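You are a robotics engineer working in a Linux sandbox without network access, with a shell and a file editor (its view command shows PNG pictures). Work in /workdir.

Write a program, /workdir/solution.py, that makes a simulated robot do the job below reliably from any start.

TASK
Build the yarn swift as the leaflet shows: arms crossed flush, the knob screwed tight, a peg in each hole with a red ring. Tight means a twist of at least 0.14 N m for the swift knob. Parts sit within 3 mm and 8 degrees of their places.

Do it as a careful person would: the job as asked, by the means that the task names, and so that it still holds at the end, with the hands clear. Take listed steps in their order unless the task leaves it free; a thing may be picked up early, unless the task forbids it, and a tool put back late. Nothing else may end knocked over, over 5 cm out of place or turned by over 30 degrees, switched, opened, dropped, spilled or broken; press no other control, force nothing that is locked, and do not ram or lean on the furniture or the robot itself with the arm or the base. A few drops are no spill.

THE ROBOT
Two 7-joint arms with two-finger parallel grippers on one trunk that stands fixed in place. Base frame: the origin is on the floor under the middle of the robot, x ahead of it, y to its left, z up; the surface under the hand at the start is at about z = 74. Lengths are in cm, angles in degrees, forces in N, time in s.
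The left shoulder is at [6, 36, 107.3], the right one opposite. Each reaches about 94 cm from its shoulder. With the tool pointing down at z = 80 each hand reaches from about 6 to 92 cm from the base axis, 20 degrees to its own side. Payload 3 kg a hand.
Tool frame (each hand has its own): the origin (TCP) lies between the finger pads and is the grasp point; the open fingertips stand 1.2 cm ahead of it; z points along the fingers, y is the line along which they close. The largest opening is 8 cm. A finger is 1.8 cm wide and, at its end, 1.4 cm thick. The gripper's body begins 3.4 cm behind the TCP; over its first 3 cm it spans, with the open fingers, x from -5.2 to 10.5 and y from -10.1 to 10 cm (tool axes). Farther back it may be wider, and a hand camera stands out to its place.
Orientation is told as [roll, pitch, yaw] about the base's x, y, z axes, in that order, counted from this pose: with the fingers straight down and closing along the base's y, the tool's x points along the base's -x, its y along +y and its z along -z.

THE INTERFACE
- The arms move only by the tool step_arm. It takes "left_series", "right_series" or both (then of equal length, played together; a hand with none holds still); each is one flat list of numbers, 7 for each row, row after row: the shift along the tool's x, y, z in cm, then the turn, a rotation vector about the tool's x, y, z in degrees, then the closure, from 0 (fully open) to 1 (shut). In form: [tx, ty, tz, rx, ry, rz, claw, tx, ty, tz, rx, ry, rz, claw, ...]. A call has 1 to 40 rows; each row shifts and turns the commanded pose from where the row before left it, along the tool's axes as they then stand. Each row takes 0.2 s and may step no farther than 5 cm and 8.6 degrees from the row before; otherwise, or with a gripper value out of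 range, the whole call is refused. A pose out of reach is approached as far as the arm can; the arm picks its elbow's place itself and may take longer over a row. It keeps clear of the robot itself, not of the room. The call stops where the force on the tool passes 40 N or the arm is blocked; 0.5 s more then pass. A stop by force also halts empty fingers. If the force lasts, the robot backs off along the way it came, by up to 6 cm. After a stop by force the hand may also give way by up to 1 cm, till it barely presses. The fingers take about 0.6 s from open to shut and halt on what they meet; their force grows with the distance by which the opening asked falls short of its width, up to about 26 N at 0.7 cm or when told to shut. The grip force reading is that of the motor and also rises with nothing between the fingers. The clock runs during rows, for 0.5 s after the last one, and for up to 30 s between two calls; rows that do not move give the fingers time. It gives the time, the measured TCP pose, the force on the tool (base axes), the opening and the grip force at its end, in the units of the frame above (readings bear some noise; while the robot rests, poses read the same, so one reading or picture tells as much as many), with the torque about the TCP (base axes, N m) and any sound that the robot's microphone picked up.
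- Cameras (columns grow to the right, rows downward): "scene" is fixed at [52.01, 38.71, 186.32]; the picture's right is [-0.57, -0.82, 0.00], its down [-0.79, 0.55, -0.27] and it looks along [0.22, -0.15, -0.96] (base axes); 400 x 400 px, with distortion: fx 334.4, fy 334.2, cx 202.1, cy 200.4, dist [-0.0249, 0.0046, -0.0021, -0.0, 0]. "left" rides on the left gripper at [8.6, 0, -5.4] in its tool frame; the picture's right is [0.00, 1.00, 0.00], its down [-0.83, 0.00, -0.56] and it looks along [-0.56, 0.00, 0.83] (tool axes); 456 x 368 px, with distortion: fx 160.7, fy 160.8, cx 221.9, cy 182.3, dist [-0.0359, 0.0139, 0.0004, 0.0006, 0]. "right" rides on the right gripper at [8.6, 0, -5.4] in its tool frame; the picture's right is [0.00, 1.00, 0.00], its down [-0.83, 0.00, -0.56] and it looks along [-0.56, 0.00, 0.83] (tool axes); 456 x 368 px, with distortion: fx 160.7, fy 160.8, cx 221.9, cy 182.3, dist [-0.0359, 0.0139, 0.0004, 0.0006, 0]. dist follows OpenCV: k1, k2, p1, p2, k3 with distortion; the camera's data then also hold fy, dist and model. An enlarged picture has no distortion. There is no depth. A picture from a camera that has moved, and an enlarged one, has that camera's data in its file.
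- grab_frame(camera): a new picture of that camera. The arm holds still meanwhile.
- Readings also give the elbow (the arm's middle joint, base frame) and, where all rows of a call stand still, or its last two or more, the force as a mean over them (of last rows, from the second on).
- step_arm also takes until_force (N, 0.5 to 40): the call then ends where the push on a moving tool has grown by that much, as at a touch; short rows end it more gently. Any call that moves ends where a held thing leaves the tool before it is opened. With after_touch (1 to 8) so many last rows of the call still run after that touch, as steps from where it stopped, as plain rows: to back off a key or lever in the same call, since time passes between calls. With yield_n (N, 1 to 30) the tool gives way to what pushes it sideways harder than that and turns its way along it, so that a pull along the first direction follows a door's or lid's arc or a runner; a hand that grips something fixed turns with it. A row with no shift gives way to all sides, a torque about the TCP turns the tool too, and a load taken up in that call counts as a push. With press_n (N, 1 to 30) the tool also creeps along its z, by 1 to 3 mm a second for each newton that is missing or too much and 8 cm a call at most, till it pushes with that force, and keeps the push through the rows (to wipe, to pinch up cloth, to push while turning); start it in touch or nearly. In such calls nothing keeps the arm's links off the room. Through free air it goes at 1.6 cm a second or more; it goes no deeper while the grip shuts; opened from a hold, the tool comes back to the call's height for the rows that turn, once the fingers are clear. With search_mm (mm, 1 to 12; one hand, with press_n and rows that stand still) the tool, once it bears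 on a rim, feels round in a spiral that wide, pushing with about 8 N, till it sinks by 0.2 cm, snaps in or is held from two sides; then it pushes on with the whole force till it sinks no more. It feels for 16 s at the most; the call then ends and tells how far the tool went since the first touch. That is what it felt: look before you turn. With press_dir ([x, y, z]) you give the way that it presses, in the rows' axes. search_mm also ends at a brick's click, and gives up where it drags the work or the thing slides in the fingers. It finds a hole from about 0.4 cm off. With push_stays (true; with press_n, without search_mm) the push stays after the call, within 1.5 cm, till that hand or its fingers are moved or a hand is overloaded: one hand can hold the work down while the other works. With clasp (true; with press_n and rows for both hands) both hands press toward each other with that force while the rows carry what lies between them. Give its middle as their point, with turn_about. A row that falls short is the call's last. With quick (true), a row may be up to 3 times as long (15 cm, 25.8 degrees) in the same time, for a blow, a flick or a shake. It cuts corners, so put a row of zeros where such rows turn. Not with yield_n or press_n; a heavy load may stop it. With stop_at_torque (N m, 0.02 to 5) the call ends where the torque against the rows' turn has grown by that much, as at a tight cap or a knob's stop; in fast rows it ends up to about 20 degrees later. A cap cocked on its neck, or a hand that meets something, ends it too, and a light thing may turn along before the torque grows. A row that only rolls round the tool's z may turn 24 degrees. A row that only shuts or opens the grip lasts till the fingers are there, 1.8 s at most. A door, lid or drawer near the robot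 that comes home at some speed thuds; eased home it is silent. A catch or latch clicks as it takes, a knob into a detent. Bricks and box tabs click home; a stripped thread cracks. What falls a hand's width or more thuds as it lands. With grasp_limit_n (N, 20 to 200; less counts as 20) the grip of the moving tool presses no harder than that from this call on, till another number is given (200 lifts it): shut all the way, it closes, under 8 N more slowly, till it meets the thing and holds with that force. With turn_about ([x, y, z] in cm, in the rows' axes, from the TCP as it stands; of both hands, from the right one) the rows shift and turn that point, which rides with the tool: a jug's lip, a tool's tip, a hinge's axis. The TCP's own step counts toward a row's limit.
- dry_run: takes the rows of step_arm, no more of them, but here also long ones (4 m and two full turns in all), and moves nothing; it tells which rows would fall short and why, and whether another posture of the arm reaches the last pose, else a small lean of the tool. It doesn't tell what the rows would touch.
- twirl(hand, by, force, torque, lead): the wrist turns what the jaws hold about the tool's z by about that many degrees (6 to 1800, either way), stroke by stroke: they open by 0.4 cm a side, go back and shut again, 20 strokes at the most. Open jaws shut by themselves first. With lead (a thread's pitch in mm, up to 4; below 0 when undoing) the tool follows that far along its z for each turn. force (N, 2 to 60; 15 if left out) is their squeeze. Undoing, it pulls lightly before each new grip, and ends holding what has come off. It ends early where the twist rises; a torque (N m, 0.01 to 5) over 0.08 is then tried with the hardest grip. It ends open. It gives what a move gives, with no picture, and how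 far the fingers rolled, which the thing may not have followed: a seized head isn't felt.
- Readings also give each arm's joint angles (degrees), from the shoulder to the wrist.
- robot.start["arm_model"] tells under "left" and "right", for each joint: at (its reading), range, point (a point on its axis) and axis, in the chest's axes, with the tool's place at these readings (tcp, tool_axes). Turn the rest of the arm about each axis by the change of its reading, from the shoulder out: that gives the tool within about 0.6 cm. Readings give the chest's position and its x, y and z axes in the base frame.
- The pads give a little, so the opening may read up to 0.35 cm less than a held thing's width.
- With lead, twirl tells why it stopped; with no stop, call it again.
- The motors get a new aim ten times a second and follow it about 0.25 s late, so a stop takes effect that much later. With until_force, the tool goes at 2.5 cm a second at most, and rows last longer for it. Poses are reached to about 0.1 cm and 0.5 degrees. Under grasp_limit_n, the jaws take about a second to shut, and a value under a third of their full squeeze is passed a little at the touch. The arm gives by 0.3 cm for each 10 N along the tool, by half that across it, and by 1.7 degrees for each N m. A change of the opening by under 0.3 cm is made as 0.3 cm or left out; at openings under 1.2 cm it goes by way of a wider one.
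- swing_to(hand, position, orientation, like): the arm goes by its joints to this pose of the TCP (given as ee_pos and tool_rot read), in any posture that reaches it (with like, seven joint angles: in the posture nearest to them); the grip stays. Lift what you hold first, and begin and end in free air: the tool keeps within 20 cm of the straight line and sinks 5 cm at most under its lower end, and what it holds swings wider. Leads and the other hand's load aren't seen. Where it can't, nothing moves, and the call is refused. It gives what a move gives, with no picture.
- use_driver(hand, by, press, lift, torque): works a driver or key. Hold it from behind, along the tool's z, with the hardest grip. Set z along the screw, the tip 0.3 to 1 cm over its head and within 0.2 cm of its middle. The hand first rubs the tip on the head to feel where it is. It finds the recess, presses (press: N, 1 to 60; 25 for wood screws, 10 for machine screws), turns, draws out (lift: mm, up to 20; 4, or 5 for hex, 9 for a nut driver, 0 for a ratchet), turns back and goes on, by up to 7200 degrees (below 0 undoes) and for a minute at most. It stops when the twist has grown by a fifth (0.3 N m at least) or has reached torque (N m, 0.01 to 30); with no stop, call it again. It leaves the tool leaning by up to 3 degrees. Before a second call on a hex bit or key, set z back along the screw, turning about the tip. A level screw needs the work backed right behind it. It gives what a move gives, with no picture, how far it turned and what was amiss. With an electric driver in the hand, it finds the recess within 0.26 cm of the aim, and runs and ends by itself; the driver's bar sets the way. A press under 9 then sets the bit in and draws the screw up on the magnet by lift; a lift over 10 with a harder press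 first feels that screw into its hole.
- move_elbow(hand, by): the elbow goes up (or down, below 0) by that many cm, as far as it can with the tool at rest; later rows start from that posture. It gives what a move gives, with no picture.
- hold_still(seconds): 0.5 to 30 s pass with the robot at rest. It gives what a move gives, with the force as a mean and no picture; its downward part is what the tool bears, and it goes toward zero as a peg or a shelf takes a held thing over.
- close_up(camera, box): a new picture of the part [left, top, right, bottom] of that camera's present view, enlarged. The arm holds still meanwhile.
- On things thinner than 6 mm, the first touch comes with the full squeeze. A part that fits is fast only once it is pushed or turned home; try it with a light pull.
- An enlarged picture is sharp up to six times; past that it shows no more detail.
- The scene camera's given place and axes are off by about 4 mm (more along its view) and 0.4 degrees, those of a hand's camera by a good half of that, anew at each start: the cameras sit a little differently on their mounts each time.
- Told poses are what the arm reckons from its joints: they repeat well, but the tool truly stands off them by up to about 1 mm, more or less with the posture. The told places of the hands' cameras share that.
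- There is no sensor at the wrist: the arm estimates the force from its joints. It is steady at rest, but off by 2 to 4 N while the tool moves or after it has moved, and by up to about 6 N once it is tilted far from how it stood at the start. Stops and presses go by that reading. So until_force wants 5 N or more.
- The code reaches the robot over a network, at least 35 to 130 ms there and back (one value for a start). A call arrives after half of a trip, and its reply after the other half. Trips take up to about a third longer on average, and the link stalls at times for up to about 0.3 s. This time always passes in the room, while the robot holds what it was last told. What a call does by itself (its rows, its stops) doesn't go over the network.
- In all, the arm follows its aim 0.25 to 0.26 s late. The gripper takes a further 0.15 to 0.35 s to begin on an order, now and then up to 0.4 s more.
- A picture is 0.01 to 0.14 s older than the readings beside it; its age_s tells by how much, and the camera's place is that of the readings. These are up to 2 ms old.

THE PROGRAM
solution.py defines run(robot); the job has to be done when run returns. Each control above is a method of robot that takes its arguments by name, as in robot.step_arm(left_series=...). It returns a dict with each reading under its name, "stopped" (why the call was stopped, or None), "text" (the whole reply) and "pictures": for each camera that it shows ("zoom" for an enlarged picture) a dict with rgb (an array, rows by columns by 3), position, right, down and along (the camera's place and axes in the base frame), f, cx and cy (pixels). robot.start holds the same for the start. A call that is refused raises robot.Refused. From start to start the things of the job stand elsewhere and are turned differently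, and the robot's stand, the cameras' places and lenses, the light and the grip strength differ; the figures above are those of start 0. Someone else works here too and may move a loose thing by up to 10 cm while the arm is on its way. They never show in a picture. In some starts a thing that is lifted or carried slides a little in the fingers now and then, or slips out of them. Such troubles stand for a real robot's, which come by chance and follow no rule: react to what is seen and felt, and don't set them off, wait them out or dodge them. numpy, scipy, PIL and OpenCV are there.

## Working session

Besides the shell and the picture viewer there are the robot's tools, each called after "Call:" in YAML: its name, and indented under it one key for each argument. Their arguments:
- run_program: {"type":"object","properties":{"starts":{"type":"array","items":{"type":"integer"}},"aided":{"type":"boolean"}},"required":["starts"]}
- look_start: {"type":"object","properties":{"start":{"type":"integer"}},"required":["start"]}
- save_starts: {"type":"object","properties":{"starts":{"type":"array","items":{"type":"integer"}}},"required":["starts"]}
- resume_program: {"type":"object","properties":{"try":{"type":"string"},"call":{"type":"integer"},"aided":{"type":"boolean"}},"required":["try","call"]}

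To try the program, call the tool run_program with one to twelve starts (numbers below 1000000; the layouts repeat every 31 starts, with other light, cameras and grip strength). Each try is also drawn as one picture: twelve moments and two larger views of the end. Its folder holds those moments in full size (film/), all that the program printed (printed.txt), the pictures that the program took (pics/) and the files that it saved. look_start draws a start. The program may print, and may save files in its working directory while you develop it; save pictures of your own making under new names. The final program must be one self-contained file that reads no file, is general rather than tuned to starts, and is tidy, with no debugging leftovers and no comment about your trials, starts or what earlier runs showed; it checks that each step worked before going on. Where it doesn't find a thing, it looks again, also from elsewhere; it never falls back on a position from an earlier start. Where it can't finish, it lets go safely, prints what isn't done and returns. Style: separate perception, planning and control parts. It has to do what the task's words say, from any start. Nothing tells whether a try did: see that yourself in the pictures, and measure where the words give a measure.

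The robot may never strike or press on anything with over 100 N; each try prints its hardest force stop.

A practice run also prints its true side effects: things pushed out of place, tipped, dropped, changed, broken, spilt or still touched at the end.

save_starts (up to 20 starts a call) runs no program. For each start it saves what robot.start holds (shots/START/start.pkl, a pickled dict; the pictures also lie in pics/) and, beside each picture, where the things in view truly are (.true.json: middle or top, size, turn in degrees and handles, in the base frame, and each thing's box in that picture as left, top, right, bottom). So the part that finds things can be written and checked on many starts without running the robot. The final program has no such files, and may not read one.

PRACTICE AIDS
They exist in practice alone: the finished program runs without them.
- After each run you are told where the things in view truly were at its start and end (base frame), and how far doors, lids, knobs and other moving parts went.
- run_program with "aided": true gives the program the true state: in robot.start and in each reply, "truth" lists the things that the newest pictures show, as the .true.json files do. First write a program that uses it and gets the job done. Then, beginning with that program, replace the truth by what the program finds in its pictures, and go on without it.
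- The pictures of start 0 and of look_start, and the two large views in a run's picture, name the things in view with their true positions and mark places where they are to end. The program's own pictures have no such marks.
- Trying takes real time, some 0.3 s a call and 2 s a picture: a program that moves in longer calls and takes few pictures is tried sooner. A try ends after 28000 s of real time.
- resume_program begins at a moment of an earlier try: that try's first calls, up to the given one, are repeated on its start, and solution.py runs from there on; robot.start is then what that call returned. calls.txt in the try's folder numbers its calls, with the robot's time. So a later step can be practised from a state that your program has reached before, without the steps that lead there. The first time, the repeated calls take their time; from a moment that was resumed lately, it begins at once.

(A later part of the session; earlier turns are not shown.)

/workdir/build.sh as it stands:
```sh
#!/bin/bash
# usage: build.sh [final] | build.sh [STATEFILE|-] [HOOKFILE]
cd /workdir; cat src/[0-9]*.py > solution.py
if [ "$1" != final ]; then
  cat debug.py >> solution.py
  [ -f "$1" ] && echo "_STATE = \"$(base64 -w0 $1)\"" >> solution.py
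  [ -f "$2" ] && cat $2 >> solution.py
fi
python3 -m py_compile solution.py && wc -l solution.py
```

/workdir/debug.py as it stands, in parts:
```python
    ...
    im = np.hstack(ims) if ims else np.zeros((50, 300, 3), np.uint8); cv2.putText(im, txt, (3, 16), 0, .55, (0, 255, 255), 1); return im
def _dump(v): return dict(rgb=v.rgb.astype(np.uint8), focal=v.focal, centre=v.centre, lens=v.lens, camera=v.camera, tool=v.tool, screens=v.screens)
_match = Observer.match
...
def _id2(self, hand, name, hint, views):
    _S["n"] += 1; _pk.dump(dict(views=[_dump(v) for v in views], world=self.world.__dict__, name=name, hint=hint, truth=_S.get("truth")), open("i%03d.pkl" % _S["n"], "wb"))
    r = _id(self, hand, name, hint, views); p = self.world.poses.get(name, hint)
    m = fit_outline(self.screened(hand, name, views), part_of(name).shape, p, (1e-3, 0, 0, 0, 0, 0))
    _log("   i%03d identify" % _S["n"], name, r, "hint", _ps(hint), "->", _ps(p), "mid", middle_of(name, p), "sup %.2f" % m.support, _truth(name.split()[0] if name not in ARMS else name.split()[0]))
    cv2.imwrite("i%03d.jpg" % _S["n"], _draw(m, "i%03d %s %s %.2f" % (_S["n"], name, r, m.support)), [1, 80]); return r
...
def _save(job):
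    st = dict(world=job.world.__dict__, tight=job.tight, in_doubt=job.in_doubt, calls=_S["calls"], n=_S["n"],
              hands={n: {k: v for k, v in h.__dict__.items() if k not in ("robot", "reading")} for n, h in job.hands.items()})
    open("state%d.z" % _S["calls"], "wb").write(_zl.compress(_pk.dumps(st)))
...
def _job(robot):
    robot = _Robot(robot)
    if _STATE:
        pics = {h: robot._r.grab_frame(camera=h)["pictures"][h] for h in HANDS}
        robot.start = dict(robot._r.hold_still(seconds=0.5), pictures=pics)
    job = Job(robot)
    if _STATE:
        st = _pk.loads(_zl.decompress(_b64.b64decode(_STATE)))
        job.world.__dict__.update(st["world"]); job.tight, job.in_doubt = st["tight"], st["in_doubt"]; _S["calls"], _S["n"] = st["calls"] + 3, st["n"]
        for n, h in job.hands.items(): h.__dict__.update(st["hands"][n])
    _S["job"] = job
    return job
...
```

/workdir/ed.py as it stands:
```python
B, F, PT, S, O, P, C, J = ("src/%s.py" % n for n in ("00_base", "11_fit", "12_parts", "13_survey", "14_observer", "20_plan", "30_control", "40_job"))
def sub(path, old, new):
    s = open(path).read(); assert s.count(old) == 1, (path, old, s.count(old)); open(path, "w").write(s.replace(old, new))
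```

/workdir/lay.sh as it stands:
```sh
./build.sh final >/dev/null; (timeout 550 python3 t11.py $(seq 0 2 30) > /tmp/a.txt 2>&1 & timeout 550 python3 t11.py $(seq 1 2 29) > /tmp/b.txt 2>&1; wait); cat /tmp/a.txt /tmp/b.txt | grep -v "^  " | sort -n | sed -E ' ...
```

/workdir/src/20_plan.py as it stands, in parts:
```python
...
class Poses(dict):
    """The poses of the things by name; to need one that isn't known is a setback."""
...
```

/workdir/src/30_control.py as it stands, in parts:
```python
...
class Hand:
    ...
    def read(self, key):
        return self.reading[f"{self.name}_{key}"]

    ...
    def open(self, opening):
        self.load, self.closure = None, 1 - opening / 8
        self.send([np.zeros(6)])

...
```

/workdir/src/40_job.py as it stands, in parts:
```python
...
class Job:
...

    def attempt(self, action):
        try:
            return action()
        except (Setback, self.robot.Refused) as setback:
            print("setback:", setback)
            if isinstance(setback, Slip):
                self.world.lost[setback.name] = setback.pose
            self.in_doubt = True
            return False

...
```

```bash
cd /workdir; python3 - <<'E'
from ed import *
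sub(J, '''    def attempt(self, action):
        try:
            return action()
        except (Setback, self.robot.Refused) as setback:
''', '''    def attempt(self, action):
        """Runs an action; a refused call and a fit that has no solution count as setbacks, too."""
        try:
            return action()
        except (Setback, self.robot.Refused, ValueError) as setback:
''')
E
(time bash lay.sh) 2>&1 | tail -36 | cut -c1-110; ./build.sh
```

```text
0 Fl|[65 10]|knobl|[81 25]|ringl|lowerl|upperl|knobl|SPIN -30|pr t0|pr t0|pr t20|pl t20 4s
1 Fl|[63  1]||pr t0|pr t0|pr t0|pr t8 3s
2 Fl|[61  5]||SPIN -30|pr t0|pr t0|pr t0|pr t0 3s
3 Fl|[64  6]|ringl|lowerl|upperl|knobr|SPIN -30|pr t0|pr t8|pr t0|pr t12 3s
4 Fl|[60  8]|pr t0|P|P|RACKED|ringl|lowerl|upperl|knobr|SPIN -15|pr t0|pr t0|pr t0|pr t8 27s
5 Fr|[61  6]||SPIN -30|pr t0|pr t0|pr t0|pr t4 3s
6 Fl|[64  1]|knobr|[ 71 -20]||SPIN -30|pr t0|pr t0|pr t0|pr t4 5s
7 Fl|[59  7]||pr t0|pr t0|pr t0|pr t8 3s
8 Fl|[63  1]|knobr|[ 66 -22]||pr t0|pr t0|pr t0|pr t8 4s
9 Fl|[60  5]|knobr|[ 66 -18]|ringl|lowerl|upperl|knobr|pr t0|pr t0|pr t0|pr t4 4s
10 Fl|[63  1]|pr t0|P|RACKED|knobr|[ 81 -45]||pr t0|pr t0|pr t0|pr t8 15s
11 Fl|[61  4]|ringl|SLIDE low [-5  0] 0|lowerl|upperl|knobr|pr t0|pr t0|pr t0|pr t8 3s
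12 Fr|[66 -4]||SPIN -30|pr t0|pr t0|pr t0|pr t0 3s
13 Fl|[61  4]|knobr|[ 64 -18]||pr t0|pr t0|pr t0|pr t8 4s
14 Fl|[65 -2]||SPIN -30|pr t0|pr t0|pr t0|pr t0 4s
15 ringl|[ 61 -12]|Fl|[59  9]|pr t0|P|P|RACKED|knobl|[78 20]|ringr|lowerl|upperl|knobl|SPIN -15|pr t0|pr t0|pr
16 Fl|[59 11]|knobl|[74 -5]|ringl|lowerl|upperl|knobr|SPIN -30|pr t0|pr t4|pr t0|pr t12 5s
17 Fl|[62  2]|ringl|lowerl|upperl|SPIN -45|knobr|pr t0|pr t0|pr t0|pr t4 3s
18 Fl|[59  9]|knobl|[78 20]|ringl|lowerl|upperl|knobl|SPIN -15|pr t0|pr t0|pr t0|pl t4 4s
19 Fl|[61 13]||SPIN -30|pr t0|pr t16|pr t0|pr t20 3s
20 Fl|[61 10]|knobl|[ 64 -12]||SPIN -15|pr t0|pr t4|pr t0|pr t20 4s
21 Fl|[61  4]||pr t0|pr t0|pr t0|pr t8 3s
22 Fl|[61  4]|pr t0|P|P|RACKED|knobr|[ 66 -18]||pr t0|pr t0|pr t0|pr t8 33s
23 Fl|[64  3]|ringr|lowerl|upperl|SPIN 15|knobr|SPIN 45|pr t0|pr t0|pr t0|pr t4 4s
24 Fl|[65  4]|knobr|[ 71 -18]||SPIN -30|pr t0|pr t8|pr t0|pr t12 4s
25 Fl|[59  9]|ringl|lowerl|upperl|knobr|SPIN -15|pr t0|pr t0|pr t0|pr t4 3s
26 Fl|[61  4]|knobr|[ 61 -18]||pr t0|pr t0|pr t0|pr t8 3s
27 Fl|[61 12]|knobr|[ 58 -20]||SPIN -30|pr t0|pl t8|pr t0|pr t20 4s
28 Fl|[60  8]|ringl|lowerl|upperl|knobr|SPIN -15|pr t0|pr t0|pr t0|pr t8 3s
29 Fl|[60 10]|pr t-4|P|P|P|P|P|RACKED|knobl|[78 22]|ringl|lowerl|upperl|knobl|SPIN -30|pr t0|pr t4|pr t0|pl t4
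30 Fl|[63  1]|knobr|[ 66 -35]||pr t0|pr t0|pr t0|pr t8 3s

real	2m17.561s
user	4m20.409s
sys	0m0.172s
2644 solution.py
```

Call:
run_program:
  starts: [191,192,193,194,195,196,197,198,199,200,201,202]

```text
start 191: the program ran to its end; ended at 0 s after 0 calls; force stops 0; side effects: none; picture: runs/059_start191/film.png
truly, at the start (base frame, cm): swift foot middle [79.1, -1.8, 78.2], turned -76.0 degrees; bearing ring middle [67.6, -15.8, 74.5], turned -136.0 degrees; lower swift arm middle [74.2, 27.5, 75.0], turned 3.0 degrees; upper swift arm middle [86.9, 40.6, 75.0], turned -176.0 degrees; skein peg middle [76.0, -21.0, 79.9], turned -90.0 degrees; skein peg middle [76.0, -26.0, 79.9], turned -90.0 degrees; skein peg middle [76.0, -31.0, 79.9], turned -90.0 degrees; skein peg middle [76.0, -36.0, 79.9], turned -90.0 degrees; swift knob middle [60.8, -17.6, 75.3], turned 114.0 degrees
truly, at the end (base frame, cm): swift foot middle [79.1, -1.8, 78.2], turned -76.0 degrees; bearing ring middle [67.6, -15.8, 74.5], turned -136.0 degrees; lower swift arm middle [74.2, 27.5, 75.0], turned 3.0 degrees; upper swift arm middle [86.9, 40.6, 75.0], turned -176.0 degrees; skein peg middle [76.0, -21.0, 79.9], turned -90.0 degrees; skein peg middle [76.0, -26.0, 79.9], turned -90.0 degrees; skein peg middle [76.0, -31.0, 79.9], turned -90.0 degrees; skein peg middle [76.0, -36.0, 79.9], turned -90.0 degrees; swift knob middle [60.8, -17.6, 75.3], turned 114.0 degrees
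Traceback (most recent call last):
  File "solution.py", line 2641, in run
    if not (_HOOK and _HOOK(job)): job.run()
                                   ~~~~~~~^^
  File "solution.py", line 1942, in run
    done = self.attempt(self.advance)
  File "solution.py", line 1956, in attempt
    return action()
  File "solution.py", line 2593, in g
    if name in ("advance", "plant", "thread_on", "rack_peg", "set_aside"): _save(s)
                                                                           ~~~~~^^^
  File "solution.py", line 2587, in _save
    open("state%d.z" % _S["calls"], "wb").write(_zl.compress(_pk.dumps(st)))
                                                             ~~~~~~~~~^^^^
_pickle.PicklingError: Can't pickle <class '<run_path>.Poses'>: import of module '<run_path>' failed

start 192: the program ran to its end; ended at 0 s after 0 calls; force stops 0; side effects: none; picture: runs/059_start192/film.png
truly, at the start (base frame, cm): swift foot middle [77.6, 23.3, 78.2], turned -29.0 degrees; bearing ring middle [76.3, -3.1, 74.5], turned -21.0 degrees; lower swift arm middle [82.0, 40.0, 75.0], turned 4.0 degrees; upper swift arm middle [88.9, 55.9, 75.0], turned -151.0 degrees; skein peg middle [81.0, -11.0, 79.9], turned -90.0 degrees; skein peg middle [81.0, -16.0, 79.9], turned -90.0 degrees; skein peg middle [81.0, -21.0, 79.9], turned -90.0 degrees; skein peg middle [81.0, -26.0, 79.9], turned -90.0 degrees; swift knob middle [73.9, -9.4, 75.3], turned -75.0 degrees
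truly, at the end (base frame, cm): swift foot middle [77.6, 23.3, 78.2], turned -29.0 degrees; bearing ring middle [76.3, -3.1, 74.5], turned -21.0 degrees; lower swift arm middle [82.0, 40.0, 75.0], turned 4.0 degrees; upper swift arm middle [88.9, 55.9, 75.0], turned -151.0 degrees; skein peg middle [81.0, -11.0, 79.9], turned -90.0 degrees; skein peg middle [81.0, -16.0, 79.9], turned -90.0 degrees; skein peg middle [81.0, -21.0, 79.9], turned -90.0 degrees; skein peg middle [81.0, -26.0, 79.9], turned -90.0 degrees; swift knob middle [73.9, -9.4, 75.3], turned -75.0 degrees
Traceback (most recent call last):
  File "solution.py", line 2641, in run
    if not (_HOOK and _HOOK(job)): job.run()
                                   ~~~~~~~^^
  File "solution.py", line 1942, in run
    done = self.attempt(self.advance)
  File "solution.py", line 1956, in attempt
    return action()
  File "solution.py", line 2593, in g
    if name in ("advance", "plant", "thread_on", "rack_peg", "set_aside"): _save(s)
                                                                           ~~~~~^^^
  File "solution.py", line 2587, in _save
    open("state%d.z" % _S["calls"], "wb").write(_zl.compress(_pk.dumps(st)))
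                                                             ~~~~~~~~~^^^^
_pickle.PicklingError: Can't pickle <class '<run_path>.Poses'>: import of module '<run_path>' failed

start 193: the program ran to its end; ended at 0 s after 0 calls; force stops 0; side effects: none; picture: runs/059_start193/film.png
truly, at the start (base frame, cm): swift foot middle [69.3, 10.5, 78.2], turned -97.0 degrees; bearing ring middle [71.3, -4.3, 74.5], turned 28.0 degrees; lower swift arm middle [72.8, 27.5, 75.0], turned 167.0 degrees; upper swift arm middle [81.5, 45.6, 75.0], turned -31.0 degrees; skein peg middle [76.0, -21.0, 79.9], turned -90.0 degrees; skein peg middle [76.0, -26.0, 79.9], turned -90.0 degrees; skein peg middle [76.0, -31.0, 79.9], turned -90.0 degrees; skein peg middle [76.0, -36.0, 79.9], turned -90.0 degrees; swift knob middle [73.2, -11.6, 75.3], turned 34.0 degrees
truly, at the end (base frame, cm): swift foot middle [69.3, 10.5, 78.2], turned -97.0 degrees; bearing ring middle [71.3, -4.3, 74.5], turned 28.0 degrees; lower swift arm middle [72.8, 27.5, 75.0], turned 167.0 degrees; upper swift arm middle [81.5, 45.6, 75.0], turned -31.0 degrees; skein peg middle [76.0, -21.0, 79.9], turned -90.0 degrees; skein peg middle [76.0, -26.0, 79.9], turned -90.0 degrees; skein peg middle [76.0, -31.0, 79.9], turned -90.0 degrees; skein peg middle [76.0, -36.0, 79.9], turned -90.0 degrees; swift knob middle [73.2, -11.6, 75.3], turned 34.0 degrees
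Traceback (most recent call last):
  File "solution.py", line 2641, in run
    if not (_HOOK and _HOOK(job)): job.run()
                                   ~~~~~~~^^
  File "solution.py", line 1942, in run
    done = self.attempt(self.advance)
  File "solution.py", line 1956, in attempt
    return action()
  File "solution.py", line 2593, in g
    if name in ("advance", "plant", "thread_on", "rack_peg", "set_aside"): _save(s)
                                                                           ~~~~~^^^
  File "solution.py", line 2587, in _save
    open("state%d.z" % _S["calls"], "wb").write(_zl.compress(_pk.dumps(st)))
                                                             ~~~~~~~~~^^^^
_pickle.PicklingError: Can't pickle <class '<run_path>.Poses'>: import of module '<run_path>' failed

start 194: the program ran to its end; ended at 0 s after 0 calls; force stops 0; side effects: none; picture: runs/059_start194/film.png
truly, at the start (base frame, cm): swift foot middle [74.5, 7.5, 78.2], turned 21.0 degrees; bearing ring middle [69.6, -14.6, 74.5], turned 18.0 degrees; lower swift arm middle [83.5, 30.9, 75.0], turned 5.0 degrees; upper swift arm middle [70.4, 47.3, 75.0], turned 9.0 degrees; skein peg middle [76.0, -21.0, 79.9], turned -90.0 degrees; skein peg middle [76.0, -26.0, 79.9], turned -90.0 degrees; skein peg middle [76.0, -31.0, 79.9], turned -90.0 degrees; skein peg middle [76.0, -36.0, 79.9], turned -90.0 degrees; swift knob middle [88.7, -20.1, 75.3], turned 119.0 degrees
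truly, at the end (base frame, cm): swift foot middle [74.5, 7.5, 78.2], turned 21.0 degrees; bearing ring middle [69.6, -14.6, 74.5], turned 18.0 degrees; lower swift arm middle [83.5, 30.9, 75.0], turned 5.0 degrees; upper swift arm middle [70.4, 47.3, 75.0], turned 9.0 degrees; skein peg middle [76.0, -21.0, 79.9], turned -90.0 degrees; skein peg middle [76.0, -26.0, 79.9], turned -90.0 degrees; skein peg middle [76.0, -31.0, 79.9], turned -90.0 degrees; skein peg middle [76.0, -36.0, 79.9], turned -90.0 degrees; swift knob middle [88.7, -20.1, 75.3], turned 119.0 degrees
Traceback (most recent call last):
  File "solution.py", line 2641, in run
    if not (_HOOK and _HOOK(job)): job.run()
                                   ~~~~~~~^^
  File "solution.py", line 1942, in run
    done = self.attempt(self.advance)
  File "solution.py", line 1956, in attempt
    return action()
  File "solution.py", line 2593, in g
    if name in ("advance", "plant", "thread_on", "rack_peg", "set_aside"): _save(s)
                                                                           ~~~~~^^^
  File "solution.py", line 2587, in _save
    open("state%d.z" % _S["calls"], "wb").write(_zl.compress(_pk.dumps(st)))
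                                                             ~~~~~~~~~^^^^
_pickle.PicklingError: Can't pickle <class '<run_path>.Poses'>: import of module '<run_path>' failed

start 195: the program ran to its end; ended at 0 s after 0 calls; force stops 0; side effects: none; picture: runs/059_start195/film.png
truly, at the start (base frame, cm): swift foot middle [65.3, 14.2, 78.2], turned -162.0 degrees; bearing ring middle [82.5, 10.5, 74.5], turned 133.0 degrees; lower swift arm middle [72.0, 31.3, 75.0], turned -11.0 degrees; upper swift arm middle [76.7, 54.0, 75.0], turned 23.0 degrees; skein peg middle [76.0, -11.0, 79.9], turned -90.0 degrees; skein peg middle [76.0, -16.0, 79.9], turned -90.0 degrees; skein peg middle [76.0, -21.0, 79.9], turned -90.0 degrees; skein peg middle [76.0, -26.0, 79.9], turned -90.0 degrees; swift knob middle [65.6, -5.4, 75.3], turned -122.0 degrees
truly, at the end (base frame, cm): swift foot middle [65.3, 14.2, 78.2], turned -162.0 degrees; bearing ring middle [82.5, 10.5, 74.5], turned 133.0 degrees; lower swift arm middle [72.0, 31.3, 75.0], turned -11.0 degrees; upper swift arm middle [76.7, 54.0, 75.0], turned 23.0 degrees; skein peg middle [76.0, -11.0, 79.9], turned -90.0 degrees; skein peg middle [76.0, -16.0, 79.9], turned -90.0 degrees; skein peg middle [76.0, -21.0, 79.9], turned -90.0 degrees; skein peg middle [76.0, -26.0, 79.9], turned -90.0 degrees; swift knob middle [65.6, -5.4, 75.3], turned -122.0 degrees
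Traceback (most recent call last):
  File "solution.py", line 2641, in run
    if not (_HOOK and _HOOK(job)): job.run()
                                   ~~~~~~~^^
  File "solution.py", line 1942, in run
    done = self.attempt(self.advance)
  File "solution.py", line 1956, in attempt
    return action()
  File "solution.py", line 2593, in g
    if name in ("advance", "plant", "thread_on", "rack_peg", "set_aside"): _save(s)
                                                                           ~~~~~^^^
  File "solution.py", line 2587, in _save
    open("state%d.z" % _S["calls"], "wb").write(_zl.compress(_pk.dumps(st)))
                                                             ~~~~~~~~~^^^^
_pickle.PicklingError: Can't pickle <class '<run_path>.Poses'>: import of module '<run_path>' failed

start 196: the program ran to its end; ended at 0 s after 0 calls; force stops 0; side effects: none; picture: runs/059_start196/film.png
truly, at the start (base frame, cm): swift foot middle [78.8, 10.0, 78.2], turned 140.0 degrees; bearing ring middle [87.4, -5.3, 74.5], turned 16.0 degrees; lower swift arm middle [85.9, 28.0, 75.0], turned 6.0 degrees; upper swift arm middle [77.9, 41.6, 75.0], turned -11.0 degrees; skein peg middle [76.0, -21.0, 79.9], turned -90.0 degrees; skein peg middle [76.0, -26.0, 79.9], turned -90.0 degrees; skein peg middle [76.0, -31.0, 79.9], turned -90.0 degrees; skein peg middle [76.0, -36.0, 79.9], turned -90.0 degrees; swift knob middle [85.9, -39.1, 75.3], turned 147.0 degrees
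truly, at the end (base frame, cm): swift foot middle [78.8, 10.0, 78.2], turned 140.0 degrees; bearing ring middle [87.4, -5.3, 74.5], turned 16.0 degrees; lower swift arm middle [85.9, 28.0, 75.0], turned 6.0 degrees; upper swift arm middle [77.9, 41.6, 75.0], turned -11.0 degrees; skein peg middle [76.0, -21.0, 79.9], turned -90.0 degrees; skein peg middle [76.0, -26.0, 79.9], turned -90.0 degrees; skein peg middle [76.0, -31.0, 79.9], turned -90.0 degrees; skein peg middle [76.0, -36.0, 79.9], turned -90.0 degrees; swift knob middle [85.9, -39.1, 75.3], turned 147.0 degrees
Traceback (most recent call last):
  File "solution.py", line 2641, in run
    if not (_HOOK and _HOOK(job)): job.run()
                                   ~~~~~~~^^
  File "solution.py", line 1942, in run
    done = self.attempt(self.advance)
  File "solution.py", line 1956, in attempt
    return action()
  File "solution.py", line 2593, in g
    if name in ("advance", "plant", "thread_on", "rack_peg", "set_aside"): _save(s)
                                                                           ~~~~~^^^
  File "solution.py", line 2587, in _save
    open("state%d.z" % _S["calls"], "wb").write(_zl.compress(_pk.dumps(st)))
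                                                             ~~~~~~~~~^^^^
_pickle.PicklingError: Can't pickle <class '<run_path>.Poses'>: import of module '<run_path>' failed

start 197: the program ran to its end; ended at 0 s after 0 calls; force stops 0; side effects: none; picture: runs/059_start197/film.png
truly, at the start (base frame, cm): swift foot middle [66.7, 18.1, 78.2], turned -156.0 degrees; bearing ring middle [67.5, -6.5, 74.5], turned 33.0 degrees; lower swift arm middle [86.3, 22.2, 75.0], turned 100.0 degrees; upper swift arm middle [83.9, 60.8, 75.0], turned -158.0 degrees; skein peg middle [76.0, -11.0, 79.9], turned -90.0 degrees; skein peg middle [76.0, -16.0, 79.9], turned -90.0 degrees; skein peg middle [76.0, -21.0, 79.9], turned -90.0 degrees; skein peg middle [76.0, -26.0, 79.9], turned -90.0 degrees; swift knob middle [70.1, -30.1, 75.3], turned -6.0 degrees
truly, at the end (base frame, cm): swift foot middle [66.7, 18.1, 78.2], turned -156.0 degrees; bearing ring middle [67.5, -6.5, 74.5], turned 33.0 degrees; lower swift arm middle [86.3, 22.2, 75.0], turned 100.0 degrees; upper swift arm middle [83.9, 60.8, 75.0], turned -158.0 degrees; skein peg middle [76.0, -11.0, 79.9], turned -90.0 degrees; skein peg middle [76.0, -16.0, 79.9], turned -90.0 degrees; skein peg middle [76.0, -21.0, 79.9], turned -90.0 degrees; skein peg middle [76.0, -26.0, 79.9], turned -90.0 degrees; swift knob middle [70.1, -30.1, 75.3], turned -6.0 degrees
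Traceback (most recent call last):
  File "solution.py", line 2641, in run
    if not (_HOOK and _HOOK(job)): job.run()
                                   ~~~~~~~^^
  File "solution.py", line 1942, in run
    done = self.attempt(self.advance)
  File "solution.py", line 1956, in attempt
    return action()
  File "solution.py", line 2593, in g
    if name in ("advance", "plant", "thread_on", "rack_peg", "set_aside"): _save(s)
                                                                           ~~~~~^^^
  File "solution.py", line 2587, in _save
    open("state%d.z" % _S["calls"], "wb").write(_zl.compress(_pk.dumps(st)))
                                                             ~~~~~~~~~^^^^
_pickle.PicklingError: Can't pickle <class '<run_path>.Poses'>: import of module '<run_path>' failed

start 198: the program ran to its end; ended at 0 s after 0 calls; force stops 0; side effects: none; picture: runs/059_start198/film.png
truly, at the start (base frame, cm): swift foot middle [75.5, -2.6, 78.2], turned 108.0 degrees; bearing ring middle [73.0, -24.3, 74.5], turned 24.0 degrees; lower swift arm middle [84.8, 18.1, 75.0], turned -157.0 degrees; upper swift arm middle [84.2, 46.9, 75.0], turned -37.0 degrees; skein peg middle [81.0, -21.0, 79.9], turned -90.0 degrees; skein peg middle [81.0, -26.0, 79.9], turned -90.0 degrees; skein peg middle [81.0, -31.0, 79.9], turned -90.0 degrees; skein peg middle [81.0, -36.0, 79.9], turned -90.0 degrees; swift knob middle [63.5, -26.6, 75.3], turned 133.0 degrees
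truly, at the end (base frame, cm): swift foot middle [75.5, -2.6, 78.2], turned 108.0 degrees; bearing ring middle [73.0, -24.3, 74.5], turned 24.0 degrees; lower swift arm middle [84.8, 18.1, 75.0], turned -157.0 degrees; upper swift arm middle [84.2, 46.9, 75.0], turned -37.0 degrees; skein peg middle [81.0, -21.0, 79.9], turned -90.0 degrees; skein peg middle [81.0, -26.0, 79.9], turned -90.0 degrees; skein peg middle [81.0, -31.0, 79.9], turned -90.0 degrees; skein peg middle [81.0, -36.0, 79.9], turned -90.0 degrees; swift knob middle [63.5, -26.6, 75.3], turned 133.0 degrees
Traceback (most recent call last):
  File "solution.py", line 2641, in run
    if not (_HOOK and _HOOK(job)): job.run()
                                   ~~~~~~~^^
  File "solution.py", line 1942, in run
    done = self.attempt(self.advance)
  File "solution.py", line 1956, in attempt
    return action()
  File "solution.py", line 2593, in g
    if name in ("advance", "plant", "thread_on", "rack_peg", "set_aside"): _save(s)
                                                                           ~~~~~^^^
  File "solution.py", line 2587, in _save
    open("state%d.z" % _S["calls"], "wb").write(_zl.compress(_pk.dumps(st)))
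                                                             ~~~~~~~~~^^^^
_pickle.PicklingError: Can't pickle <class '<run_path>.Poses'>: import of module '<run_path>' failed

start 199: the program ran to its end; ended at 0 s after 0 calls; force stops 0; side effects: none; picture: runs/059_start199/film.png
truly, at the start (base frame, cm): swift foot middle [83.9, 1.1, 78.2], turned 84.0 degrees; bearing ring middle [85.1, -34.3, 74.5], turned -138.0 degrees; lower swift arm middle [81.3, 25.8, 75.0], turned -45.0 degrees; upper swift arm middle [77.2, 53.8, 75.0], turned -18.0 degrees; skein peg middle [76.0, -11.0, 79.9], turned -90.0 degrees; skein peg middle [76.0, -16.0, 79.9], turned -90.0 degrees; skein peg middle [76.0, -21.0, 79.9], turned -90.0 degrees; skein peg middle [76.0, -26.0, 79.9], turned -90.0 degrees; swift knob middle [63.7, -7.3, 75.3], turned -17.0 degrees
truly, at the end (base frame, cm): swift foot middle [83.9, 1.1, 78.2], turned 84.0 degrees; bearing ring middle [85.1, -34.3, 74.5], turned -138.0 degrees; lower swift arm middle [81.3, 25.8, 75.0], turned -45.0 degrees; upper swift arm middle [77.2, 53.8, 75.0], turned -18.0 degrees; skein peg middle [76.0, -11.0, 79.9], turned -90.0 degrees; skein peg middle [76.0, -16.0, 79.9], turned -90.0 degrees; skein peg middle [76.0, -21.0, 79.9], turned -90.0 degrees; skein peg middle [76.0, -26.0, 79.9], turned -90.0 degrees; swift knob middle [63.7, -7.3, 75.3], turned -17.0 degrees
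Traceback (most recent call last):
  File "solution.py", line 2641, in run
    if not (_HOOK and _HOOK(job)): job.run()
                                   ~~~~~~~^^
  File "solution.py", line 1942, in run
    done = self.attempt(self.advance)
  File "solution.py", line 1956, in attempt
    return action()
  File "solution.py", line 2593, in g
    if name in ("advance", "plant", "thread_on", "rack_peg", "set_aside"): _save(s)
                                                                           ~~~~~^^^
  File "solution.py", line 2587, in _save
    open("state%d.z" % _S["calls"], "wb").write(_zl.compress(_pk.dumps(st)))
                                                             ~~~~~~~~~^^^^
_pickle.PicklingError: Can't pickle <class '<run_path>.Poses'>: import of module '<run_path>' failed

start 200: the program ran to its end; ended at 0 s after 0 calls; force stops 0; side effects: none; picture: runs/059_start200/film.png
truly, at the start (base frame, cm): swift foot middle [72.1, 6.2, 78.2], turned 171.0 degrees; bearing ring middle [84.2, -6.2, 74.5], turned 94.0 degrees; lower swift arm middle [79.3, 21.8, 75.0], turned 170.0 degrees; upper swift arm middle [92.8, 36.9, 75.0], turned -171.0 degrees; skein peg middle [81.0, -16.0, 79.9], turned -90.0 degrees; skein peg middle [81.0, -21.0, 79.9], turned -90.0 degrees; skein peg middle [81.0, -26.0, 79.9], turned -90.0 degrees; skein peg middle [81.0, -31.0, 79.9], turned -90.0 degrees; swift knob middle [72.1, -34.3, 75.3], turned 98.0 degrees
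truly, at the end (base frame, cm): swift foot middle [72.1, 6.2, 78.2], turned 171.0 degrees; bearing ring middle [84.2, -6.2, 74.5], turned 94.0 degrees; lower swift arm middle [79.3, 21.8, 75.0], turned 170.0 degrees; upper swift arm middle [92.8, 36.9, 75.0], turned -171.0 degrees; skein peg middle [81.0, -16.0, 79.9], turned -90.0 degrees; skein peg middle [81.0, -21.0, 79.9], turned -90.0 degrees; skein peg middle [81.0, -26.0, 79.9], turned -90.0 degrees; skein peg middle [81.0, -31.0, 79.9], turned -90.0 degrees; swift knob middle [72.1, -34.3, 75.3], turned 98.0 degrees
Traceback (most recent call last):
  File "solution.py", line 2641, in run
    if not (_HOOK and _HOOK(job)): job.run()
                                   ~~~~~~~^^
  File "solution.py", line 1942, in run
    done = self.attempt(self.advance)
  File "solution.py", line 1956, in attempt
    return action()
  File "solution.py", line 2593, in g
    if name in ("advance", "plant", "thread_on", "rack_peg", "set_aside"): _save(s)
                                                                           ~~~~~^^^
  File "solution.py", line 2587, in _save
    open("state%d.z" % _S["calls"], "wb").write(_zl.compress(_pk.dumps(st)))
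                                                             ~~~~~~~~~^^^^
_pickle.PicklingError: Can't pickle <class '<run_path>.Poses'>: import of module '<run_path>' failed

start 201: the program ran to its end; ended at 0 s after 0 calls; force stops 0; side effects: none; picture: runs/059_start201/film.png
truly, at the start (base frame, cm): swift foot middle [82.2, 23.9, 78.2], turned 42.0 degrees; bearing ring middle [61.6, 8.5, 74.5], turned -84.0 degrees; lower swift arm middle [74.9, 45.8, 75.0], turned 22.0 degrees; upper swift arm middle [84.9, 65.2, 75.0], turned 2.0 degrees; skein peg middle [76.0, -1.0, 79.9], turned -90.0 degrees; skein peg middle [76.0, -6.0, 79.9], turned -90.0 degrees; skein peg middle [76.0, -11.0, 79.9], turned -90.0 degrees; skein peg middle [76.0, -16.0, 79.9], turned -90.0 degrees; swift knob middle [82.4, -1.6, 75.3], turned -44.0 degrees
truly, at the end (base frame, cm): swift foot middle [82.2, 23.9, 78.2], turned 42.0 degrees; bearing ring middle [61.6, 8.5, 74.5], turned -84.0 degrees; lower swift arm middle [74.9, 45.8, 75.0], turned 22.0 degrees; upper swift arm middle [84.9, 65.2, 75.0], turned 2.0 degrees; skein peg middle [76.0, -1.0, 79.9], turned -90.0 degrees; skein peg middle [76.0, -6.0, 79.9], turned -90.0 degrees; skein peg middle [76.0, -11.0, 79.9], turned -90.0 degrees; skein peg middle [76.0, -16.0, 79.9], turned -90.0 degrees; swift knob middle [82.4, -1.6, 75.3], turned -44.0 degrees
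Traceback (most recent call last):
  File "solution.py", line 2641, in run
    if not (_HOOK and _HOOK(job)): job.run()
                                   ~~~~~~~^^
  File "solution.py", line 1942, in run
    done = self.attempt(self.advance)
  File "solution.py", line 1956, in attempt
    return action()
  File "solution.py", line 2593, in g
    if name in ("advance", "plant", "thread_on", "rack_peg", "set_aside"): _save(s)
                                                                           ~~~~~^^^
  File "solution.py", line 2587, in _save
    open("state%d.z" % _S["calls"], "wb").write(_zl.compress(_pk.dumps(st)))
                                                             ~~~~~~~~~^^^^
_pickle.PicklingError: Can't pickle <class '<run_path>.Poses'>: import of module '<run_path>' failed

start 202: the program ran to its end; ended at 0 s after 0 calls; force stops 0; side effects: none; picture: runs/059_start202/film.png
truly, at the start (base frame, cm): swift foot middle [66.3, 16.8, 78.2], turned 117.0 degrees; bearing ring middle [65.6, 1.0, 74.5], turned -74.0 degrees; lower swift arm middle [79.2, 32.9, 75.0], turned -3.0 degrees; upper swift arm middle [77.1, 48.6, 75.0], turned 33.0 degrees; skein peg middle [76.0, -16.0, 79.9], turned -90.0 degrees; skein peg middle [76.0, -21.0, 79.9], turned -90.0 degrees; skein peg middle [76.0, -26.0, 79.9], turned -90.0 degrees; skein peg middle [76.0, -31.0, 79.9], turned -90.0 degrees; swift knob middle [85.2, -0.9, 75.3], turned -79.0 degrees
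truly, at the end (base frame, cm): swift foot middle [66.3, 16.8, 78.2], turned 117.0 degrees; bearing ring middle [65.6, 1.0, 74.5], turned -74.0 degrees; lower swift arm middle [79.2, 32.9, 75.0], turned -3.0 degrees; upper swift arm middle [77.1, 48.6, 75.0], turned 33.0 degrees; skein peg middle [76.0, -16.0, 79.9], turned -90.0 degrees; skein peg middle [76.0, -21.0, 79.9], turned -90.0 degrees; skein peg middle [76.0, -26.0, 79.9], turned -90.0 degrees; skein peg middle [76.0, -31.0, 79.9], turned -90.0 degrees; swift knob middle [85.2, -0.9, 75.3], turned -79.0 degrees
Traceback (most recent call last):
  File "solution.py", line 2641, in run
    if not (_HOOK and _HOOK(job)): job.run()
                                   ~~~~~~~^^
  File "solution.py", line 1942, in run
    done = self.attempt(self.advance)
  File "solution.py", line 1956, in attempt
    return action()
  File "solution.py", line 2593, in g
    if name in ("advance", "plant", "thread_on", "rack_peg", "set_aside"): _save(s)
                                                                           ~~~~~^^^
  File "solution.py", line 2587, in _save
    open("state%d.z" % _S["calls"], "wb").write(_zl.compress(_pk.dumps(st)))
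                                                             ~~~~~~~~~^^^^
_pickle.PicklingError: Can't pickle <class '<run_path>.Poses'>: import of module '<run_path>' failed
```

```bash
cd /workdir; python3 - <<'E'
s=open('debug.py').read()
s=s.replace("world=self.world.__dict__","world=_wd(self.world)").replace("world=job.world.__dict__","world=_wd(job.world)")
s=s.replace("def _dump(v):","def _wd(w): return dict(w.__dict__, poses=dict(w.poses))\ndef _dump(v):")
s=s.replace('job.world.__dict__.update(st["world"]);','job.world.__dict__.update(st["world"]); job.world.poses = Poses(job.world.poses);')
open('debug.py','w').write(s)
E
grep -c "__dict__" debug.py; grep -n "world.__dict__" debug.py | cut -c1-120; ./build.sh
```

```text
4
123:        job.world.__dict__.update(st["world"]); job.world.poses = Poses(job.world.poses); job.tight, job.in_doubt = 
2645 solution.py
```

Call:
run_program:
  starts: [217]

```text
start 217: the program ran to its end; ended at 631 s after 606 calls; force stops 0; side effects: none; picture: runs/060_start217/film.png
truly, at the start (base frame, cm): swift foot middle [84.1, 28.0, 78.2], turned 170.0 degrees; bearing ring middle [69.9, -0.6, 74.5], turned -138.0 degrees; lower swift arm middle [77.0, 47.2, 75.0], turned -1.0 degrees; upper swift arm middle [83.6, 64.1, 75.0], turned 175.0 degrees; skein peg middle [81.0, -6.0, 79.9], turned -90.0 degrees; skein peg middle [81.0, -11.0, 79.9], turned -90.0 degrees; skein peg middle [81.0, -16.0, 79.9], turned -90.0 degrees; skein peg middle [81.0, -21.0, 79.9], turned -90.0 degrees; swift knob middle [78.1, 9.3, 75.3], turned -29.0 degrees
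truly, at the end (base frame, cm): swift foot middle [64.2, 10.2, 78.2], turned 82.0 degrees; lower swift arm middle [64.2, 10.2, 80.0], turned -95.0 degrees; upper swift arm middle [64.2, 10.2, 80.0], turned 174.0 degrees; skein peg middle [76.1, 8.9, 84.9], turned -23.0 degrees; skein peg middle [52.2, 11.5, 84.9], turned -52.0 degrees; skein peg middle [63.1, -1.8, 84.9], turned -145.0 degrees; skein peg middle [65.2, 22.1, 84.9], turned -110.0 degrees; swift knob middle [64.2, 10.2, 82.5], turned -61.0 degrees
606 The swift is built.
```

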